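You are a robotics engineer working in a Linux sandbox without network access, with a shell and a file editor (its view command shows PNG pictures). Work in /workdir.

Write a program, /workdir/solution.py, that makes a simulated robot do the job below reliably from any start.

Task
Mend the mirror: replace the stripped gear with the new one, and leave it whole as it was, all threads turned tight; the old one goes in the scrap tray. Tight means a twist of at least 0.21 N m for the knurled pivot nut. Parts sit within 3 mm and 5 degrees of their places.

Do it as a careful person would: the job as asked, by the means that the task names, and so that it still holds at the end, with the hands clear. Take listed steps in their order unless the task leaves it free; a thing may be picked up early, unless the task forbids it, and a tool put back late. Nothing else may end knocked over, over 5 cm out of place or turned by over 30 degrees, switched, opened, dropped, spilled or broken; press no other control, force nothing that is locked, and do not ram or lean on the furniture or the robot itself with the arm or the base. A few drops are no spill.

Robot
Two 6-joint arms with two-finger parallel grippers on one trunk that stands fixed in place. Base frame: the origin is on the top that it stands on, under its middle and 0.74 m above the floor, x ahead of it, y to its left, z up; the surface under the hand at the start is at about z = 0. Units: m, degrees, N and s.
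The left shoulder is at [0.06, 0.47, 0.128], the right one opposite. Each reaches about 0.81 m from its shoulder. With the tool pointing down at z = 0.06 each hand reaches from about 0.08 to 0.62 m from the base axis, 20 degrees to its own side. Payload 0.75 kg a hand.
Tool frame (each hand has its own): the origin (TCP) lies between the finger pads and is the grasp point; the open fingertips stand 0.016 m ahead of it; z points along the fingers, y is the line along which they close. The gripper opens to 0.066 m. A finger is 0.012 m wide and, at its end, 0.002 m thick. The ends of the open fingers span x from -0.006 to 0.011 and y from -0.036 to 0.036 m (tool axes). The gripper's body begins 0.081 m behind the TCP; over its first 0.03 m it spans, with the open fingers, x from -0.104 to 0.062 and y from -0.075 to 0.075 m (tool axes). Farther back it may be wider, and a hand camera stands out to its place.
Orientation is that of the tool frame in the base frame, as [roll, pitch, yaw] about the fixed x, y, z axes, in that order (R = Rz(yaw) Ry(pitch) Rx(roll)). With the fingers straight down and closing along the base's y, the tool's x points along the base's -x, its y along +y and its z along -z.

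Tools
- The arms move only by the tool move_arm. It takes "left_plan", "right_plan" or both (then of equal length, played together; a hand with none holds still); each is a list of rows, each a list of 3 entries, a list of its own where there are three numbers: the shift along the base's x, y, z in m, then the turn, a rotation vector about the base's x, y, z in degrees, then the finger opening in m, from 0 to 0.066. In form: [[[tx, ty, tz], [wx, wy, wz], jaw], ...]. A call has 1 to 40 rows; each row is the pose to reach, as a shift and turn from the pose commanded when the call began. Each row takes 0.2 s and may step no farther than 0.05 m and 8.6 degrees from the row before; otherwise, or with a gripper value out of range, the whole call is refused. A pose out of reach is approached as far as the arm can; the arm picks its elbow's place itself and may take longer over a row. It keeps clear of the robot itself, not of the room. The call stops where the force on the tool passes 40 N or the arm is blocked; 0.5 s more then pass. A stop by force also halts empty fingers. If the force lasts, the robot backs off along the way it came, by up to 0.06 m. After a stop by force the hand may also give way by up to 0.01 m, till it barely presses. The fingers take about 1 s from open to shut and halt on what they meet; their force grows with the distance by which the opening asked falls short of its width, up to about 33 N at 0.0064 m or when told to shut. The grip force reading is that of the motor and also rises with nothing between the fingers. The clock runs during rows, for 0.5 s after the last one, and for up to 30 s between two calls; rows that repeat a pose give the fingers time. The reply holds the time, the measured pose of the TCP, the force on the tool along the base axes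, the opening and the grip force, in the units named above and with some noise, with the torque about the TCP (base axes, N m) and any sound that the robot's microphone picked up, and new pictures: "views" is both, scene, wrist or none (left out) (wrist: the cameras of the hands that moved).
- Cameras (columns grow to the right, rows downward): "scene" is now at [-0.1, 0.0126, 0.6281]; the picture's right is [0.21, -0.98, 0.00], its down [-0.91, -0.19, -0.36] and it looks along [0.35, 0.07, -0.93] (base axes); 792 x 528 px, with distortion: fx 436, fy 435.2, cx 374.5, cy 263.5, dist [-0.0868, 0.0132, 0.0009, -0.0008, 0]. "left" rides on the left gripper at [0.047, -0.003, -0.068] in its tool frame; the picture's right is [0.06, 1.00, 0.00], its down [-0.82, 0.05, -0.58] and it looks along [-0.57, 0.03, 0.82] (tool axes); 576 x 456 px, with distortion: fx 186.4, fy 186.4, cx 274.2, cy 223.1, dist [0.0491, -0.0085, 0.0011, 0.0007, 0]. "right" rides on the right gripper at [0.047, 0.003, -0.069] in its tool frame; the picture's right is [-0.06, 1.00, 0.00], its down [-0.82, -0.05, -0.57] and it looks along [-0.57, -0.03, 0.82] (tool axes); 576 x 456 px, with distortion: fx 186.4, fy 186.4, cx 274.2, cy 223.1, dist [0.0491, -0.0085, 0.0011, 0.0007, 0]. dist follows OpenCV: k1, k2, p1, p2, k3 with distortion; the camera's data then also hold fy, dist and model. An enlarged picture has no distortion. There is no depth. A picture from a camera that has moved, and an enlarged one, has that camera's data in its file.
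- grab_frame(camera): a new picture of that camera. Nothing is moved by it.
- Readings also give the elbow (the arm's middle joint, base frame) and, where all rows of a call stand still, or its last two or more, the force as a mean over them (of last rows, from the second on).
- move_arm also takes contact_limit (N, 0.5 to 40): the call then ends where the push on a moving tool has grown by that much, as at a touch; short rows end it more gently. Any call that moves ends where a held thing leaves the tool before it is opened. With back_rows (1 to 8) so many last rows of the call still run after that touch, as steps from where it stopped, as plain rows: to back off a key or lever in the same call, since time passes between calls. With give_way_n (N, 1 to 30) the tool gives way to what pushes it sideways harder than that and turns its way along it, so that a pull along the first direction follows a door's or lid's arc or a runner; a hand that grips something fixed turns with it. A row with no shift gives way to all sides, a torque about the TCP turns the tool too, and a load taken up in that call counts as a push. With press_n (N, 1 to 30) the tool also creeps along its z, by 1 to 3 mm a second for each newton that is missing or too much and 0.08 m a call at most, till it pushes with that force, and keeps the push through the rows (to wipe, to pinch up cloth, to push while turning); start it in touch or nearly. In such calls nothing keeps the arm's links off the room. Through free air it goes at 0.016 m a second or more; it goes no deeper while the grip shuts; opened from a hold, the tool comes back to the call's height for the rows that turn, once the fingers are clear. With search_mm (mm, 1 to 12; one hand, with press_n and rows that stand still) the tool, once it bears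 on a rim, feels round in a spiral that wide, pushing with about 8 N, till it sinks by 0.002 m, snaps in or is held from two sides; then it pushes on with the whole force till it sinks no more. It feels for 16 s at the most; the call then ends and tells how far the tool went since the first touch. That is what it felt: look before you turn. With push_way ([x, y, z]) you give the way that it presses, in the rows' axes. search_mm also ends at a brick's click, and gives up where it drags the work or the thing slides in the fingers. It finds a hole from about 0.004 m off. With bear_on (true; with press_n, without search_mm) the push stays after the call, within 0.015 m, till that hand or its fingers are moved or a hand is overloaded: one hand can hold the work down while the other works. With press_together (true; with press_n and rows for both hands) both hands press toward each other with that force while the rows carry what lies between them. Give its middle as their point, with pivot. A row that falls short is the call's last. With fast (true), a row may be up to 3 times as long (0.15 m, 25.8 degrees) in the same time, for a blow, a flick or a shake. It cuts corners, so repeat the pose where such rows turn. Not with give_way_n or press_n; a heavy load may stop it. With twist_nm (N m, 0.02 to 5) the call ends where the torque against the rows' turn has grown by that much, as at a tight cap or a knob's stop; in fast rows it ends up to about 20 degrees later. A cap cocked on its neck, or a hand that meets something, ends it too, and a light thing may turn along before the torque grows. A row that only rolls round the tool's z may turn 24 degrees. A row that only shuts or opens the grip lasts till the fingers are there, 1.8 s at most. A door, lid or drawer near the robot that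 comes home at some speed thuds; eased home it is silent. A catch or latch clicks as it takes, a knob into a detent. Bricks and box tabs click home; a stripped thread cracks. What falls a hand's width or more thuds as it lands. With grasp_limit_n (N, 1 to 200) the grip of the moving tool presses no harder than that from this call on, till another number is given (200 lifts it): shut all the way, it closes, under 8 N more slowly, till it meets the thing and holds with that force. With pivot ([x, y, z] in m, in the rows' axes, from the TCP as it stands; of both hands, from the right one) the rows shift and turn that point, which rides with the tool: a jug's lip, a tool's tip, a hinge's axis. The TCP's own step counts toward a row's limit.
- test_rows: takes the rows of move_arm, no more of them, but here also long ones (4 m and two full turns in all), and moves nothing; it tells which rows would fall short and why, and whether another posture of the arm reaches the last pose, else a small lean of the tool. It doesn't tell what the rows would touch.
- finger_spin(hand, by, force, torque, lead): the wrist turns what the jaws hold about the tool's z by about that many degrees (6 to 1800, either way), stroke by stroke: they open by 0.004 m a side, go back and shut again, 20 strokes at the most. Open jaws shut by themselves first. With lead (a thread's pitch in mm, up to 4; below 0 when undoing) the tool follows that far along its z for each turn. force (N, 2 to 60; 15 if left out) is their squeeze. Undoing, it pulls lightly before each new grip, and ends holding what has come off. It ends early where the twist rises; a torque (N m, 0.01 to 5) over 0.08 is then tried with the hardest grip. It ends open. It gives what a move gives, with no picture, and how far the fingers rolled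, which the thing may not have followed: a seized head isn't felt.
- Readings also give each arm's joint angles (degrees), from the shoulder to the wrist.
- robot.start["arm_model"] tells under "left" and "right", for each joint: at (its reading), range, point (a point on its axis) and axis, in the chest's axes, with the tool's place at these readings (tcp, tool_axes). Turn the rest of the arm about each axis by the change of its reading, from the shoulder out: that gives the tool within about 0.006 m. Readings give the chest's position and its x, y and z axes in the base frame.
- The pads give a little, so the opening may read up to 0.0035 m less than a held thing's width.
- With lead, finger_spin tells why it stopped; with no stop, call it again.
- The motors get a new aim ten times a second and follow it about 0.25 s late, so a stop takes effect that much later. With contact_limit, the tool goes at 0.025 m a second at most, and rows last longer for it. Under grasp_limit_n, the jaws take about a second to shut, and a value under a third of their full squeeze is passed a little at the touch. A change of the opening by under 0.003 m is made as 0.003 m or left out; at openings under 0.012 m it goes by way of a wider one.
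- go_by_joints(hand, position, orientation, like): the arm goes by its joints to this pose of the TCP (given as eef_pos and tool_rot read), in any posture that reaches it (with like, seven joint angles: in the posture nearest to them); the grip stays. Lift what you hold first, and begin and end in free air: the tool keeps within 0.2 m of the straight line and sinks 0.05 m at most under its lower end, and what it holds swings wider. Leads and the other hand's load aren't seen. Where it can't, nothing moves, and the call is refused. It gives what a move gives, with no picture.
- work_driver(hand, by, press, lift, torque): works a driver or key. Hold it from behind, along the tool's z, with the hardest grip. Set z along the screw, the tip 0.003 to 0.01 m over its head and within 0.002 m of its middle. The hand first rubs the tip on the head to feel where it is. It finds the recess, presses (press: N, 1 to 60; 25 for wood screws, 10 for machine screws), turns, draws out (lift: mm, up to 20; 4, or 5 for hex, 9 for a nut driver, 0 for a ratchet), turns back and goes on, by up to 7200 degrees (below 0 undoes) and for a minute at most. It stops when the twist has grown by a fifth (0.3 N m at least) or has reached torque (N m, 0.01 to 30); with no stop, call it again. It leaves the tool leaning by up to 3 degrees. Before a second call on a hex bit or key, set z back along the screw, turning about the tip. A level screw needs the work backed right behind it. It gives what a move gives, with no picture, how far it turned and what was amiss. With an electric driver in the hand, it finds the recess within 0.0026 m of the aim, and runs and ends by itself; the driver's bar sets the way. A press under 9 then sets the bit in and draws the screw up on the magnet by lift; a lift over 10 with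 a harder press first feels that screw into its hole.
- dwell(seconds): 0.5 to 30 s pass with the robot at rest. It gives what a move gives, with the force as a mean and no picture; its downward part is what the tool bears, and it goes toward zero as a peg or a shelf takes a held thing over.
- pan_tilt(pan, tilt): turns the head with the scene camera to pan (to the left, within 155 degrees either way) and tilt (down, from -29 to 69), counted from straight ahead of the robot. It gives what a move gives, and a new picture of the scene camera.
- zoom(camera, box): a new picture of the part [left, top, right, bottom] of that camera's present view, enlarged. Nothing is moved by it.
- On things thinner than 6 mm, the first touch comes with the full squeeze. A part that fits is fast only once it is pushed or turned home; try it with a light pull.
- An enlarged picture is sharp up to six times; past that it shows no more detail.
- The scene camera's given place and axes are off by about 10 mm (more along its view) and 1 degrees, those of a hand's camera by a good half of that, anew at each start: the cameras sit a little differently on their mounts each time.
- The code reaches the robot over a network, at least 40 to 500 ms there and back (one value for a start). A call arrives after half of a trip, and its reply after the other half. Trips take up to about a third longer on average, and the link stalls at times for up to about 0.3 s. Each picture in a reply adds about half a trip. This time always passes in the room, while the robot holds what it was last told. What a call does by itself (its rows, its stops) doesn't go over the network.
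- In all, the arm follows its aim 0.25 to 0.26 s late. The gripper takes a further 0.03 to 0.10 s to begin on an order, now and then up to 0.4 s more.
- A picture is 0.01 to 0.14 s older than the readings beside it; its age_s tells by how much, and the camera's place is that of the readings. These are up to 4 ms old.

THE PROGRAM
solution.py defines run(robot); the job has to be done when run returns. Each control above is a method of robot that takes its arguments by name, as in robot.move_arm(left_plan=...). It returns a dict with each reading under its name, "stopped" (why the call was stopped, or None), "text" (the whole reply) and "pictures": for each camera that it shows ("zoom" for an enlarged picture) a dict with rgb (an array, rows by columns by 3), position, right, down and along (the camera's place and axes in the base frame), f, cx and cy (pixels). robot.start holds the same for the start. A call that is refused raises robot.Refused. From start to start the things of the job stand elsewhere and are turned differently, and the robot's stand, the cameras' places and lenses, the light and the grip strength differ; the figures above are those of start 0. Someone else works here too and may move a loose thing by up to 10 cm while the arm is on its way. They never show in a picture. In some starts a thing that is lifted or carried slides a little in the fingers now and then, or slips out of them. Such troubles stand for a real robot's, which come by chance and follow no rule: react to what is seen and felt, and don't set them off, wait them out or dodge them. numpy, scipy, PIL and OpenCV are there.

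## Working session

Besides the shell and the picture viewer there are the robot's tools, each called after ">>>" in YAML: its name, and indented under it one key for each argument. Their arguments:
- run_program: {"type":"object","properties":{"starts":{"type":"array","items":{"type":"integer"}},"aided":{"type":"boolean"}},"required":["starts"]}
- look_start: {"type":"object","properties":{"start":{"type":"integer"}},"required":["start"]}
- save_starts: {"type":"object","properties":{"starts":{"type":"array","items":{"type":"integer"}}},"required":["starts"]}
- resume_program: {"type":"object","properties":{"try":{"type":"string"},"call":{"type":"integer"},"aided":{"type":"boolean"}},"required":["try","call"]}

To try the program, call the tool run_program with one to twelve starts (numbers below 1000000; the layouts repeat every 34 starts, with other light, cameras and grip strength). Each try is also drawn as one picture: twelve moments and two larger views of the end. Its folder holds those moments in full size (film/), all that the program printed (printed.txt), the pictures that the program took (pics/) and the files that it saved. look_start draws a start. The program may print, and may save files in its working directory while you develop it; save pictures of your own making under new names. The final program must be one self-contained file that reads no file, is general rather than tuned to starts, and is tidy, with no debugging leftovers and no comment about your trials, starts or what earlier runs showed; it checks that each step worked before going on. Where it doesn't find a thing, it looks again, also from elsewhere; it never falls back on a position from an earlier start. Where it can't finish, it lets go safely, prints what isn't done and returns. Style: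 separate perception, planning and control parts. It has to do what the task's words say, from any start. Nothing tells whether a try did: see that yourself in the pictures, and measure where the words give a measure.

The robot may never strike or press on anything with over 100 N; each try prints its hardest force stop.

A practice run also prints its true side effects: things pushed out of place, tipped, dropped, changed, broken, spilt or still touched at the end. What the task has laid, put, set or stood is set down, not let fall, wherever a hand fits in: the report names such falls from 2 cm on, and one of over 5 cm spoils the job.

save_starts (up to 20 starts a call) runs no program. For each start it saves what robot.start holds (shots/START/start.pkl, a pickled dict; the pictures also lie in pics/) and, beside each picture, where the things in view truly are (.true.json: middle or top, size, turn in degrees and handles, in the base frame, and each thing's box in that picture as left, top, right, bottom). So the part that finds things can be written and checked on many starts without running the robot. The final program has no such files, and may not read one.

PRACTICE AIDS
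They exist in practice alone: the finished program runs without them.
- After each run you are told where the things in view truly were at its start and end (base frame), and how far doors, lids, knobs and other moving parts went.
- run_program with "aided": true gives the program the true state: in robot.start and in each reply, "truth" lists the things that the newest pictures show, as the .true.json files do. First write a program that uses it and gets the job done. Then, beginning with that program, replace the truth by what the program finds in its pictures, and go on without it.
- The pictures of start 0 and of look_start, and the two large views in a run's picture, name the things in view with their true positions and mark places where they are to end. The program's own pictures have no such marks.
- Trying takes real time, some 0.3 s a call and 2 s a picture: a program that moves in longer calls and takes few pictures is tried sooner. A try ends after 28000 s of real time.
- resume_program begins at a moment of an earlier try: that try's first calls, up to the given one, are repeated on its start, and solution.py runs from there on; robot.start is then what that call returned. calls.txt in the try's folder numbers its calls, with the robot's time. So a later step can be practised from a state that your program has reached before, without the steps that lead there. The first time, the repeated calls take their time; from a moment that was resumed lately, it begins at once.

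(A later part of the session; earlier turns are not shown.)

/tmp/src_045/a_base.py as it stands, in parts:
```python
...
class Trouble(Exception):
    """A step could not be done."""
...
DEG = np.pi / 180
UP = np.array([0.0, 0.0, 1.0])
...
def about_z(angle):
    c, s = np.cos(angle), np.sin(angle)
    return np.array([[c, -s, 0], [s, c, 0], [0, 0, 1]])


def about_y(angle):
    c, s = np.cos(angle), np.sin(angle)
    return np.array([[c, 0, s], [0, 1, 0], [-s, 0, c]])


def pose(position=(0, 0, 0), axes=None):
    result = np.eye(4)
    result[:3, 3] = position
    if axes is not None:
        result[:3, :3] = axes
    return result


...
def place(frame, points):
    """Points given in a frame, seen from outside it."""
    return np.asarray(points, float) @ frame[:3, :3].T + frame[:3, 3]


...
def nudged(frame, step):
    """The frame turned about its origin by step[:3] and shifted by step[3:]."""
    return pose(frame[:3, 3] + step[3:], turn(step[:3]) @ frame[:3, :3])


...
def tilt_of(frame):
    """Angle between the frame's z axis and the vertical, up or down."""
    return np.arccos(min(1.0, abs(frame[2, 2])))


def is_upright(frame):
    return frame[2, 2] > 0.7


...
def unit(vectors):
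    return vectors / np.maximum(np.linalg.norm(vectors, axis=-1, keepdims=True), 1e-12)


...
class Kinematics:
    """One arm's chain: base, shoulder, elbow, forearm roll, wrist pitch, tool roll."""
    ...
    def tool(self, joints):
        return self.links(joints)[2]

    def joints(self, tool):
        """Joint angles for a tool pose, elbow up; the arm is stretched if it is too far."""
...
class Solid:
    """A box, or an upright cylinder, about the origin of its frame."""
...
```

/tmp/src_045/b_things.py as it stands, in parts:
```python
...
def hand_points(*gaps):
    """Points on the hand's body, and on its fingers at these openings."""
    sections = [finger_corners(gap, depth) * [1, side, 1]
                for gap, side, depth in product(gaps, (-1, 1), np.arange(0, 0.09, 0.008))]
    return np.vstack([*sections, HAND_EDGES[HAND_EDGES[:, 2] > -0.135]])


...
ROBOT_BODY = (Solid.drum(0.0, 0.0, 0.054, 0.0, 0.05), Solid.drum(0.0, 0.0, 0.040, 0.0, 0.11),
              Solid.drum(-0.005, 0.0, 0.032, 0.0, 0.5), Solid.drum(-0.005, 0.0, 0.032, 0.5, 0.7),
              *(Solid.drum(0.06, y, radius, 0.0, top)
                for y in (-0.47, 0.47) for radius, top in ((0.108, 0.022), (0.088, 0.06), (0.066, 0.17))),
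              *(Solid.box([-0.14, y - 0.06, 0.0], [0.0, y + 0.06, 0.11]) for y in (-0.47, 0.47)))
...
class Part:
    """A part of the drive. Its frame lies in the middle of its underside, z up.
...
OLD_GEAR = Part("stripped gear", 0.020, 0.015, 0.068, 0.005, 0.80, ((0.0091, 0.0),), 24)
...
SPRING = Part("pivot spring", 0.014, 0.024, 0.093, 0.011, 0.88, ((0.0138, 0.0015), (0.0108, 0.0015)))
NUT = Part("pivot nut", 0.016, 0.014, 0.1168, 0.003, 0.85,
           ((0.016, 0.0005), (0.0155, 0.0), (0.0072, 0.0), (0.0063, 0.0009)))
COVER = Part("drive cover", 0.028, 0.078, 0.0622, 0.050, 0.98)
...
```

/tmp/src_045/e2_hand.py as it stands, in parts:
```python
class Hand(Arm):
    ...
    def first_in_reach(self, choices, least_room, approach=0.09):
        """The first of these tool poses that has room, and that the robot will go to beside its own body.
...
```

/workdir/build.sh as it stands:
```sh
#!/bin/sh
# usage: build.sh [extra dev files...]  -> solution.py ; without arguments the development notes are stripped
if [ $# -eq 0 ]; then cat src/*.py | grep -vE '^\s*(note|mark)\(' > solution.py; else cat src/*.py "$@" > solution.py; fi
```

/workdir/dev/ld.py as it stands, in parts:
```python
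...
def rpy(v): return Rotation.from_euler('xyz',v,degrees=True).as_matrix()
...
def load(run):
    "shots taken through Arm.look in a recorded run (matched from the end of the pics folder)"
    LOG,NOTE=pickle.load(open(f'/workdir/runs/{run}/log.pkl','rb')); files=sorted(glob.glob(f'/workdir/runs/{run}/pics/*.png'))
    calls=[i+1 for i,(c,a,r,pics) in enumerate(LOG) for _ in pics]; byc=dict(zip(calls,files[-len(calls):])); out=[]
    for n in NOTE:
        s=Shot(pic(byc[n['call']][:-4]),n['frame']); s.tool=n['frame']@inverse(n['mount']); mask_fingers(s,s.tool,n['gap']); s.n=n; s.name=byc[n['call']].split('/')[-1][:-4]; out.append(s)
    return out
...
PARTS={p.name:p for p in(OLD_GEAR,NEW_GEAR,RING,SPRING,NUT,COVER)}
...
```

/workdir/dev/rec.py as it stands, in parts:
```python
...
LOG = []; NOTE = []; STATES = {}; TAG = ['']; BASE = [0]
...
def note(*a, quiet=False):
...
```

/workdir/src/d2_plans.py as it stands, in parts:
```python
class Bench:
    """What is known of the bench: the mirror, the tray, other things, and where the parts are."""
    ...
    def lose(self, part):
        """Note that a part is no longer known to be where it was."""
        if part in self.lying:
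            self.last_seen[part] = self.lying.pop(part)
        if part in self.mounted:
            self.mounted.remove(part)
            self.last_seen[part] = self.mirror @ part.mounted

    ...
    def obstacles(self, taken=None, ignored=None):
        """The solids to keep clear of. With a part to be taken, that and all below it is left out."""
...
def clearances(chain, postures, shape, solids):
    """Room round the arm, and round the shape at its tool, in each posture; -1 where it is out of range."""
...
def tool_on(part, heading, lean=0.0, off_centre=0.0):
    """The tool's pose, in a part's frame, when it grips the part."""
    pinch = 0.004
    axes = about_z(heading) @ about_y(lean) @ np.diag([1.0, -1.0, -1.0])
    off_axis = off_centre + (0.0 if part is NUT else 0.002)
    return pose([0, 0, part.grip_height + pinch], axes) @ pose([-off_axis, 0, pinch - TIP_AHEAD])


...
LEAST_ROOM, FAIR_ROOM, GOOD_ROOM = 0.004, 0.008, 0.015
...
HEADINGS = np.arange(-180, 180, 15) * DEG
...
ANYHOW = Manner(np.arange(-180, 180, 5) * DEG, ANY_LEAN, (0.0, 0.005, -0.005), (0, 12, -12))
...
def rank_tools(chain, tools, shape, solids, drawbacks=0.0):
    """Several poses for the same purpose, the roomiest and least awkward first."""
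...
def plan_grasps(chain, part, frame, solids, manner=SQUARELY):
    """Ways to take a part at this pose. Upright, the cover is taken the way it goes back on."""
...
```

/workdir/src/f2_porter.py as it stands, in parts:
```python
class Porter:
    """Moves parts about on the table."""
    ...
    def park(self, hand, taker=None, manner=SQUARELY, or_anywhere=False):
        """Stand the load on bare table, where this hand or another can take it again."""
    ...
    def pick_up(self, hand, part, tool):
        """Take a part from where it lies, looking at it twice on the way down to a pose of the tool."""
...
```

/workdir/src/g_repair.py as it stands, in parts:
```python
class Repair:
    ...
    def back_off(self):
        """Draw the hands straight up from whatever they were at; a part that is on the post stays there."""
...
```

```bash
cd /workdir && cat > dev/steep.py <<'E'

# ---------------- dev: tip spring / nut / cover over, and force the move-only grasp first ----------------
_FORCED = set(); _STANCES = Part.stances
_choose = Porter.choose_grasp
def _steep_first(self, part, ways):
    if not is_upright(self.bench.lying[part]) and part in _FORCED:
        _FORCED.discard(part); hand = ways[0][0]; hand.jaw = part.opening
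        g = [c for c in plan_grasps(hand.chain, part, self.bench.lying[part], self.bench.obstacles(part), ANYHOW) if 5 * DEG < tilt_of(c.tool) < 19 * DEG]
        g.sort(key=lambda c: -round(abs(c.tool[2, 1]), 1)); tool = hand.first_in_reach(g, LEAST_ROOM)
        if tool is not None: note('STEEP', part.name, float(np.degrees(tilt_of(tool))), float(tool[2, 1])); return hand, ANYHOW, tool
    return _choose(self, part, ways)
Porter.choose_grasp = _steep_first
def _over(job, part, axis, sign):
    hand, b = job.fitter.hand, job.bench; f = b.lying[part]; middle = place(f, part.middle); tools = []
    if part is COVER:
        for s in sign:
            for lean in (38, 45, 52):
                way = -np.sin(lean * DEG) * s * f[:3, axis] - np.cos(lean * DEG) * UP; closing = unit(np.cross(way, UP))
                tools.append(pose(middle - 0.014 * way, np.c_[np.cross(closing, way), closing, way]))
    else: tools = [f @ tool_on(part, h, l * DEG) @ pose([0, 0, -.001]) for h in HEADINGS for l in (38, -38)]
    c = rank_tools(hand.chain, tools, hand_points(part.opening), b.obstacles(part))[0]
    if c.room < .004: raise Trouble('dev flip has no room')
    job.porter.pick_up(hand, part, c.tool)
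    if part is COVER:
        s = -np.sign(c.tool[:3, 2] @ f[:3, axis]); forced = [a for a in COVER.stances if a[2, axis] * s > .9]
    else: forced = [about_y(np.pi / 2) @ about_z(-np.arctan2(hand.grip[2, 1], hand.grip[2, 0]))]
    Part.stances = property(lambda p: forced)
    try: job.porter.park(hand)
    finally: Part.stances = _STANCES
_mark = mark
def mark(job, tag, index=0):
    part = {'put on the pivot spring': SPRING, 'put on the pivot nut': NUT, 'put on the drive cover': COVER}.get(tag); b = job.bench
    if part in b.lying and is_upright(b.lying[part]):
        _mark(job, 'tip ' + part.name)
        try:
            _over(job, part, 0, (1, -1))
            if part is COVER and len(LOG) % 2: _over(job, part, 2, (-1,))
            print('tipped', part.name, b.lying[part][2, :3].round(1)); b.lose(part); _FORCED.add(part)
        except Trouble as t: note('TROUBLE', 'in tip', t); job.back_off()
    _mark(job, tag, index)
E
./build.sh dev/rec.py dev/steep.py
```

```text
(no output)
```

>>> run_program:
  starts: [1,6,15,20,24,33]
  aided: true

```text
start 1: the program ran to its end; ended at 964 s after 604 calls; force stops 0; side effects: none; picture: runs/049_start1/film.png
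truly, at the start (base frame, m): new gear middle [0.274, 0.071, 0.008], turned -25.0 degrees; drive cover middle [0.135, 0.085, 0.101], turned -90.0 degrees; scrap top [0.121, -0.213, 0.004], turned -113.0 degrees; leaflet middle [0.509, 0.172, 0.133], turned -74.0 degrees; parts box middle [0.635, -0.43, 0.035], turned -85.0 degrees; scrap tray middle [0.121, -0.213, 0.014], turned -113.0 degrees
truly, at the end (base frame, m): new gear middle [0.135, 0.1, 0.076], turned -49.0 degrees; thrust ring middle [0.135, 0.1, 0.088], turned -91.0 degrees; pivot spring middle [0.136, 0.1, 0.105], turned 116.0 degrees; knurled pivot nut middle [0.135, 0.1, 0.124], turned -165.0 degrees; drive cover middle [0.135, 0.085, 0.101], turned -90.0 degrees; stripped gear middle [0.101, -0.255, 0.012], turned -106.0 degrees; scrap top [0.118, -0.222, 0.004], turned -113.0 degrees; scrap tray middle [0.118, -0.222, 0.014], turned -113.0 degrees; leaflet middle [0.509, 0.172, 0.133], turned -74.0 degrees; parts box middle [0.635, -0.43, 0.035], turned -85.0 degrees
tipped pivot spring [ 1. -0. -0.]
tip pivot nut [378] TROUBLE in tip the pivot nut slipped from the fingers
The nut holds a twist of 0.31 N m.
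tip drive cover [507] TROUBLE in tip dev flip has no room
The mirror is mended, and the stripped gear lies in the scrap tray.

start 6: the program ran to its end; ended at 1179 s after 683 calls; force stops 0; side effects: none; picture: runs/049_start6/film.png
truly, at the start (base frame, m): new gear middle [0.092, -0.332, 0.008], turned -130.0 degrees; drive cover middle [0.165, -0.085, 0.101], turned 90.0 degrees; scrap top [0.191, 0.214, 0.004], turned 119.0 degrees; scrap tray middle [0.191, 0.214, 0.014], turned 119.0 degrees
truly, at the end (base frame, m): drive cover middle [0.165, -0.085, 0.101], turned 90.0 degrees; stripped gear middle [0.195, 0.229, 0.012], turned 27.0 degrees; scrap top [0.191, 0.215, 0.004], turned 119.0 degrees; scrap tray middle [0.191, 0.215, 0.014], turned 119.0 degrees
tip pivot spring [312] TROUBLE in tip there is no room on the table for the pivot spring
tip pivot nut [381] TROUBLE in tip there is no room on the table for the pivot nut
The nut holds a twist of 0.37 N m.
tip drive cover [567] TROUBLE in tip the drive cover is not where it was
put on the drive cover [590] TROUBLE there is no room on the table for the drive cover
Backing off: there is no room on the table for the drive cover.
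The mirror is mended, and the stripped gear lies in the scrap tray.

start 15: the program ran to its end; ended at 1141 s after 652 calls; force stops 0; side effects: none; picture: runs/049_start15/film.png
truly, at the start (base frame, m): new gear middle [0.201, 0.241, 0.008], turned 35.0 degrees; drive cover middle [0.135, -0.015, 0.101], turned -90.0 degrees; scrap top [0.068, -0.271, 0.004], turned -107.0 degrees; leaflet middle [0.428, -0.083, 0.133], turned -73.0 degrees; scrap tray middle [0.068, -0.271, 0.014], turned -107.0 degrees
truly, at the end (base frame, m): new gear middle [0.135, 0.0, 0.076], turned 13.0 degrees; thrust ring middle [0.135, 0.0, 0.088], turned -136.0 degrees; pivot spring middle [0.136, 0.001, 0.105], turned -143.0 degrees; knurled pivot nut middle [0.135, 0.0, 0.124], turned 120.0 degrees; drive cover middle [0.135, -0.015, 0.101], turned -90.0 degrees; stripped gear middle [0.056, -0.273, 0.012], turned 12.0 degrees; scrap top [0.068, -0.271, 0.004], turned -107.0 degrees; scrap tray middle [0.068, -0.271, 0.014], turned -107.0 degrees; parts box middle [0.635, -0.53, 0.035], turned -85.0 degrees
tipped pivot spring [-1.  0.  0.]
put on the pivot spring [334] TROUBLE there is no room on the table for the pivot spring
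Backing off: there is no room on the table for the pivot spring.
tipped pivot nut [-1.  0. -0.]
The nut holds a twist of 0.33 N m.
tip drive cover [573] TROUBLE in tip dev flip has no room
The mirror is mended, and the stripped gear lies in the scrap tray.

start 20: the program ran to its end; ended at 1251 s after 649 calls; force stops 0; side effects: dm nut on the floor; picture: runs/049_start20/film.png
truly, at the start (base frame, m): new gear middle [0.315, 0.266, 0.008], turned -85.0 degrees; drive cover middle [0.135, 0.185, 0.101], turned -90.0 degrees; scrap top [0.21, -0.185, 0.004], turned -55.0 degrees; leaflet middle [0.509, 0.2, 0.133], turned -108.0 degrees; scrap tray middle [0.21, -0.185, 0.014], turned -55.0 degrees
truly, at the end (base frame, m): new gear middle [0.135, 0.2, 0.076], turned -138.0 degrees; thrust ring middle [0.135, 0.2, 0.088], turned -77.0 degrees; pivot spring middle [0.135, 0.201, 0.105], turned -75.0 degrees; drive cover middle [0.266, 0.417, 0.039], turned -14.0 degrees; stripped gear middle [0.283, -0.005, 0.008], turned -60.0 degrees; scrap top [0.21, -0.185, 0.004], turned -55.0 degrees; scrap tray middle [0.21, -0.185, 0.014], turned -55.0 degrees; leaflet middle [0.509, 0.2, 0.133], turned -108.0 degrees
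take off the thrust ring [156] TROUBLE the thrust ring slipped from the fingers
Backing off: the thrust ring slipped from the fingers.
tip pivot spring [292] TROUBLE in tip there is no room on the table for the pivot spring
tipped pivot nut [ 0.  1. -0.]
put on the pivot nut [393] TROUBLE the pivot nut slipped from the fingers
Backing off: the pivot nut slipped from the fingers.
put on the pivot nut [429] TROUBLE the pivot nut is not to be found
Backing off: the pivot nut is not to be found.
put on the pivot nut [465] TROUBLE the pivot nut is not to be found
Backing off: the pivot nut is not to be found.
put on the pivot nut [501] TROUBLE the pivot nut is not to be found
Backing off: the pivot nut is not to be found.
put on the pivot nut [537] TROUBLE the pivot nut is not to be found
Backing off: the pivot nut is not to be found.
put on the pivot nut [574] TROUBLE the pivot nut is not to be found
Backing off: the pivot nut is not to be found.
put on the pivot nut [610] TROUBLE the pivot nut is not to be found
Backing off: the pivot nut is not to be found.
put on the pivot nut [646] TROUBLE the pivot nut is not to be found
Backing off: the pivot nut is not to be found.
Stopped: the pivot nut is not to be found. Not done: put on the pivot nut; put on the drive cover; lay the stripped gear in the scrap tray; clear the hands.

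start 24: the program ran to its end; ended at 1017 s after 588 calls; force stops 0; side effects: none; picture: runs/049_start24/film.png
truly, at the start (base frame, m): new gear middle [0.006, -0.153, 0.008], turned 166.0 degrees; drive cover middle [0.165, -0.085, 0.101], turned 90.0 degrees; scrap top [0.25, 0.17, 0.004], turned 80.0 degrees; scrap tray middle [0.25, 0.17, 0.014], turned 80.0 degrees
truly, at the end (base frame, m): drive cover middle [0.165, -0.085, 0.101], turned 90.0 degrees; stripped gear middle [0.275, 0.178, 0.012], turned 41.0 degrees; scrap top [0.25, 0.17, 0.004], turned 80.0 degrees; scrap tray middle [0.25, 0.17, 0.014], turned 80.0 degrees
tip pivot spring [288] TROUBLE in tip there is no room on the table for the pivot spring
tipped pivot nut [ 0.  1. -0.]
The nut holds a twist of 0.37 N m.
tip drive cover [527] TROUBLE in tip dev flip has no room
The mirror is mended, and the stripped gear lies in the scrap tray.

start 33: the program ran to its end; ended at 1019 s after 686 calls; force stops 1, the hardest at 62 N; side effects: none; picture: runs/049_start33/film.png
truly, at the start (base frame, m): new gear middle [0.172, -0.311, 0.008], turned 76.0 degrees; drive cover middle [0.165, 0.015, 0.101], turned 90.0 degrees; scrap top [0.3, 0.326, 0.004], turned 100.0 degrees; scrap tray middle [0.3, 0.326, 0.014], turned 100.0 degrees
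truly, at the end (base frame, m): drive cover middle [0.165, 0.015, 0.101], turned 90.0 degrees; stripped gear middle [0.296, 0.326, 0.012], turned 173.0 degrees; scrap top [0.3, 0.326, 0.004], turned 100.0 degrees; scrap tray middle [0.3, 0.326, 0.014], turned 100.0 degrees
tipped pivot spring [1. 0. 0.]
tipped pivot nut [-0.  1.  0.]
The nut holds a twist of 0.33 N m.
tip drive cover [604] TROUBLE in tip dev flip has no room
lay the stripped gear in the scrap tray [653] TROUBLE the left arm was stopped: stopped in row 24 (left hand): the force on the tool passed its limit at 62 N (the readings are from after the stop); the commanded pose is now the measured one
Backing off: the left arm was stopped: stopped in row 24 (left hand): the force on the tool passed its limit at 62 N (the readings are from after the stop); the commanded pose is now the measured one.
The mirror is mended, and the stripped gear lies in the scrap tray.
```

```bash
cd /workdir; for s in 33 1; do echo "#### $s"; sed -n '/== lay the stripped/,$p' runs/049_start$s/notes.txt | grep -v feel | cut -c1-170; done; echo "#### 20"; sed -n '/== tip pivot nut/,$p' runs/049_start20/notes.txt | grep -v feel | head -22 | cut -c1-170; grep -h STEEP runs/049_*/notes.txt; cat /tmp/mock2b.txt | tail -n +12 | cut -c1-220
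```

```text
#### 33
== lay the stripped gear in the scrap tray call 647 t 941.5
[650] find mirror left 0.62/310 [-0.8 -1.3  1.8] deg [ 17.6 -11.3  -4.4] mm
[652] find mirror left 0.67/301 [-0.8 -1.4  2.1] deg [ 19.4 -13.2  -3.5] mm
[652] offsets [-0.3, -0.6, 0.5, -0.9, 1.5, 1.0]
[653] STOP stopped in row 24 (left hand): the force on the tool passed its limit at 62 N (the readings are from after the stop); the commanded pose is now the me
[653] TROUBLE the left arm was stopped: stopped in row 24 (left hand): the force on the tool passed its limit at 62 N (the readings are from after the stop); the commande
[657] find stripped gear 0.75/144 [ 0.  -0.   0.5] deg [-4.4 -1.7  1.6] mm
[659] find stripped gear 0.79/144 [-0.   0.  -0.1] deg [-0.6 -0.6 -0.1] mm
[666] load stripped gear 0.76/123 [-0.1 -0.4 -0.1] deg [-0.2  0.1  0.1] mm
[669] spot tray 0.9481
[670] load stripped gear 0.88/123 [-0.   0.7  0. ] deg [ 0.2 -0.  -0. ] mm
[679] rest stripped gear -0.0003
[684] spot tray 0.9616
[685] in tray 0.69/144 [-0.  0. -2.] deg [1.  2.1 1.6] mm
== clear the hands call 685 t 1015.3
#### 1
== lay the stripped gear in the scrap tray call 575 t 892.8
[578] find mirror right 0.82/277 [-0.6 -0.   4.2] deg [-13.1 -20.7  -3.5] mm
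[578] offsets [-0.4, 0.6, -1.0, 0.6, -0.8, 3.3]
[580] find stripped gear 0.72/144 [-0.  -0.   0.6] deg [-2.3 -8.1 -1.2] mm
[582] find stripped gear 0.71/144 [ 0. -0.  0.] deg [-0.7 -0.9 -0.2] mm
[587] load stripped gear 0.75/125 [ 0.1 -0.8 -0.1] deg [ 0.1  0.  -0. ] mm
[588] spot tray 0.9300
[590] spot tray 0.8569
[591] load stripped gear 0.59/125 [0.  0.1 0.1] deg [ 0.   0.  -0.1] mm
[597] rest stripped gear 0.0047
[602] spot tray 0.9570
[603] in tray 0.71/144 [0.  0.  3.2] deg [ 1.6 -0.8  2.5] mm
== clear the hands call 603 t 959.0
#### 20
== tip pivot nut call 352 t 468.1
[354] find pivot nut 0.84/152 [0.  0.  0.1] deg [ 0.6 -0.1  6.7] mm
[356] find pivot nut 0.88/154 [0. 0. 0.] deg [ 0.3 -0.7 -2.1] mm
[361] load pivot nut 0.75/133 [ 0.  -0.9  0.5] deg [-0.   0.2 -1.8] mm
[362] spot tray 0.9715
[365] load pivot nut 0.83/133 [-0.  -0.1 -0.6] deg [ 0.   0.1 -0.2] mm
[374] rest pivot nut -0.0002
== put on the pivot nut call 377 t 511.5
[380] search pivot nut 0.39/203 [-0. -0. -0.] deg [-0.7  4.3  6.7] mm [ 0.3465 -0.1444  0.    ]
[380] search pivot nut 0.86/203 [ -0.   -0.  -75.7] deg [ 3.9 12.9 -0. ] mm [ 0.3465 -0.1444  0.    ]
[383] find pivot nut 0.79/200 [ 0.   0.  -0.2] deg [ 1.8 -0.3  0. ] mm
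[385] find pivot nut 0.68/198 [-0. -0. -0.] deg [-1.1 -1.2 -0. ] mm
[390] load pivot nut 0.77/167 [-0.  -0.  -0.3] deg [-0.2  0.2  1.1] mm
[391] spot tray 0.9715
[392] STOP stopped in row 26 (left hand): the held thing left the tool; the commanded pose is now the measured one
[392] SOUND thud
[393] SOUND thud
[393] TROUBLE the pivot nut slipped from the fingers
[398] sight post  0.83/601 [-0.1 -0.2 -0.1] deg [0.3 0.  0.4] mm
[398] on plate pivot nut 0.48/197 
[401] search pivot nut 0.17/198 [-0. -0.  0.] deg [22.7 12.8  3.9] mm [0.0456 0.2615 0.    ]
[401] search pivot nut 0.57/113 [-0.  -0.  -0.6] deg [22.7 21.2  0. ] mm [0.0456 0.2615 0.    ]
[322] STEEP pivot spring 16.9081 0.2079
[443] STEEP pivot nut 12.0000 -0.2079
OK 68 of 68
OK 68 of 68
OK 2 of 2
```

View /workdir/runs/049_start33/film.png

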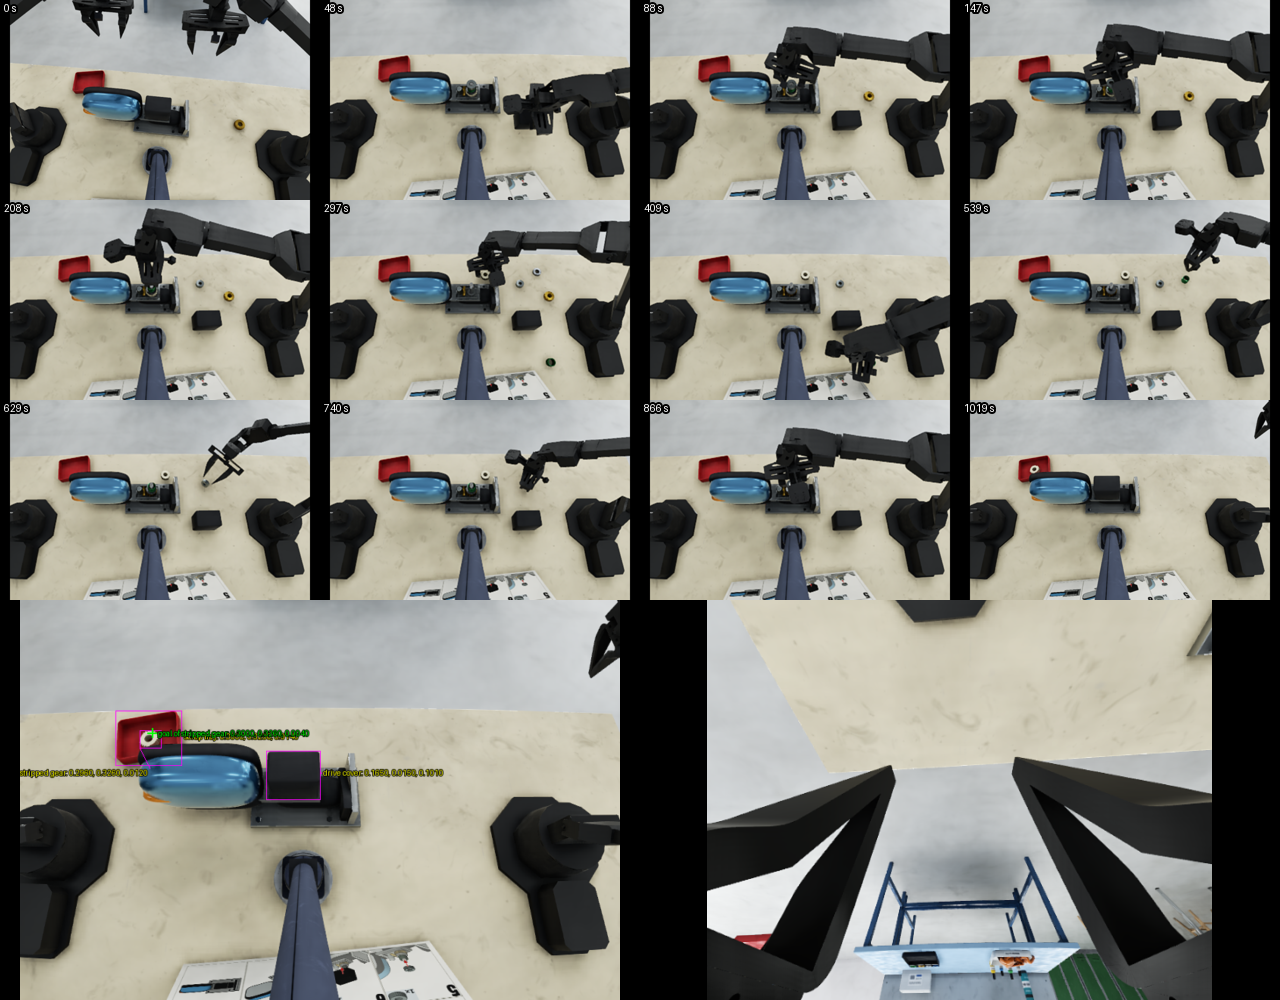

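```bash
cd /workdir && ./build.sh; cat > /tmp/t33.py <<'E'
exec(open('/workdir/dev/ld.py').read())
LOG,NOTE=pickle.load(open('runs/049_start33/log.pkl','rb')); S=pickle.load(open('runs/049_start33/states.pkl','rb'))
d=pickle.loads(S[647]); b=Bench(); b.mirror,b.tray,b.clutter,b.table=d['mirror'],d['tray'],[Solid(*s) for s in d['clutter']],d['table'].astype(int)
b.mounted=[PARTS[n] for n in d['mounted']]; b.lying={PARTS[n]:f for n,f in d['lying'].items()}
print('gear',b.lying[OLD_GEAR][:3,3],'mirror',b.mirror[:3,3])
for k in range(650,658):
    c,a,r,_=LOG[k]; print(k+1,c,len(a.get('left_plan',[])),{x[5:]:np.round(r[x],3).tolist() for x in r if x in('left_eef_pos','left_tool_rot','left_contact_force','left_ft_torque','left_joint angles')},r.get('heard'))
K=Kinematics(1); r0=LOG[651][2]; c0=pose(r0['left_eef_pos'],rpy(r0['left_tool_rot'])); off=[n for n in NOTE if n['call']==657][0]['offsets']
sol=b.obstacles(); P=[K.joints(nudged(c0,np.r_[np.array(w)*DEG,t]))+off for t,w,j in LOG[652][1]['left_plan']]
for i,q in enumerate(P):
    room=[clearances(K,[q],hand_points(.058),[s,ROBOT_BODY[1]])[0] for s in sol]
    if i>12: print(i+1,K.tool(q)[:3,3].round(3),np.degrees(q).round(0),'room %.0f'%(1e3*min(room)),int(np.argmin(room)))
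E
python /tmp/t33.py | cut -c1-260
```

```text
gear [ 0.2608 -0.0588  0.    ] mirror [ 0.1568 -0.0043 -0.0004]
651 move_arm 13 {'eef_pos': [0.279, 0.09, 0.332], 'tool_rot': [-179.9, 0.0, 31.6], 'contact_force': [-7.1, 12.7, -12.5], 'ft_torque': [-0.23, -0.15, 0.03], 'joint angles': [60.1, 26.1, 0.0, 31.6, -0.1, 122.5, -88.4]} None
652 zoom 0 {} None
653 move_arm 40 {'eef_pos': [0.187, 0.16, 0.18], 'tool_rot': [-165.4, -6.4, 148.9], 'contact_force': [-3.1, 5.8, -2.5], 'ft_torque': [-0.24, -0.05, 0.08], 'joint angles': [58.3, -5.0, 0.0, 106.6, 16.3, 77.7, 24.6]} None
654 go_by_joints 0 {'eef_pos': [0.187, 0.16, 0.179], 'tool_rot': [-165.5, -6.4, 148.9], 'contact_force': [0.1, 1.6, -0.2], 'ft_torque': [0.15, 0.12, -0.1], 'joint angles': [58.3, -5.0, 0.0, 106.6, 16.2, 77.8, 24.6]} None
655 move_arm 3 {'eef_pos': [0.187, 0.16, 0.18], 'tool_rot': [-165.5, -6.4, 148.9], 'contact_force': [-1.6, 0.5, -0.9], 'ft_torque': [-0.1, -0.05, 0.07], 'joint angles': [58.3, -5.0, 0.0, 106.6, 16.2, 77.8, 24.6]} None
656 move_arm 13 {'eef_pos': [0.273, -0.058, 0.104], 'tool_rot': [-179.0, -22.8, -158.8], 'contact_force': [2.1, -5.3, 0.8], 'ft_torque': [0.15, -0.02, -0.11], 'joint angles': [60.2, 52.3, 0.0, 33.3, 22.9, 96.4, 83.8]} None
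657 zoom 0 {} None
658 move_arm 8 {'eef_pos': [0.272, -0.061, 0.039], 'tool_rot': [-179.4, -22.8, -158.6], 'contact_force': [3.9, -7.9, 0.8], 'ft_torque': [0.15, -0.02, -0.05], 'joint angles': [60.5, 53.9, 0.0, 42.6, 22.7, 86.6, 80.0]} NoneTraceback (most recent call last):
  File "/tmp/t33.py", line 8, in <module>
    K=Kinematics(1); r0=LOG[651][2]; c0=pose(r0['left_eef_pos'],rpy(r0['left_tool_rot'])); off=[n for n in NOTE if n['call']==657][0]['offsets']
                                             ~~^^^^^^^^^^^^^^^^
KeyError: 'left_eef_pos'
```

```bash
cd /workdir && ls && cat /tmp/t33.py && wc -l src/*.py && cat build.sh
```

```text
build.sh
dev
pics
runs
shots
solution.py
src
start0
exec(open('/workdir/dev/ld.py').read())
LOG,NOTE=pickle.load(open('runs/049_start33/log.pkl','rb')); S=pickle.load(open('runs/049_start33/states.pkl','rb'))
d=pickle.loads(S[647]); b=Bench(); b.mirror,b.tray,b.clutter,b.table=d['mirror'],d['tray'],[Solid(*s) for s in d['clutter']],d['table'].astype(int)
b.mounted=[PARTS[n] for n in d['mounted']]; b.lying={PARTS[n]:f for n,f in d['lying'].items()}
print('gear',b.lying[OLD_GEAR][:3,3],'mirror',b.mirror[:3,3])
for k in range(650,658):
    c,a,r,_=LOG[k]; print(k+1,c,len(a.get('left_plan',[])),{x[5:]:np.round(r[x],3).tolist() for x in r if x in('left_eef_pos','left_tool_rot','left_contact_force','left_ft_torque','left_joint angles')},r.get('heard'))
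K=Kinematics(1); r0=LOG[651][2]; c0=pose(r0['left_eef_pos'],rpy(r0['left_tool_rot'])); off=[n for n in NOTE if n['call']==657][0]['offsets']
sol=b.obstacles(); P=[K.joints(nudged(c0,np.r_[np.array(w)*DEG,t]))+off for t,w,j in LOG[652][1]['left_plan']]
for i,q in enumerate(P):
    room=[clearances(K,[q],hand_points(.058),[s,ROBOT_BODY[1]])[0] for s in sol]
    if i>12: print(i+1,K.tool(q)[:3,3].round(3),np.degrees(q).round(0),'room %.0f'%(1e3*min(room)),int(np.argmin(room)))
   324 src/a_base.py
   158 src/b_things.py
   241 src/c1_edges.py
   264 src/c2_models.py
   161 src/c3_scene.py
    62 src/d1_paths.py
   364 src/d2_plans.py
   202 src/e1_arm.py
   199 src/e2_hand.py
   177 src/f1_lookout.py
   171 src/f2_porter.py
   206 src/f3_fitter.py
   140 src/g_repair.py
  2669 total
#!/bin/sh
# usage: build.sh [extra dev files...]  -> solution.py ; without arguments the development notes are stripped
if [ $# -eq 0 ]; then cat src/*.py | grep -vE '^\s*(note|mark)\(' > solution.py; else cat src/*.py "$@" > solution.py; fi
```

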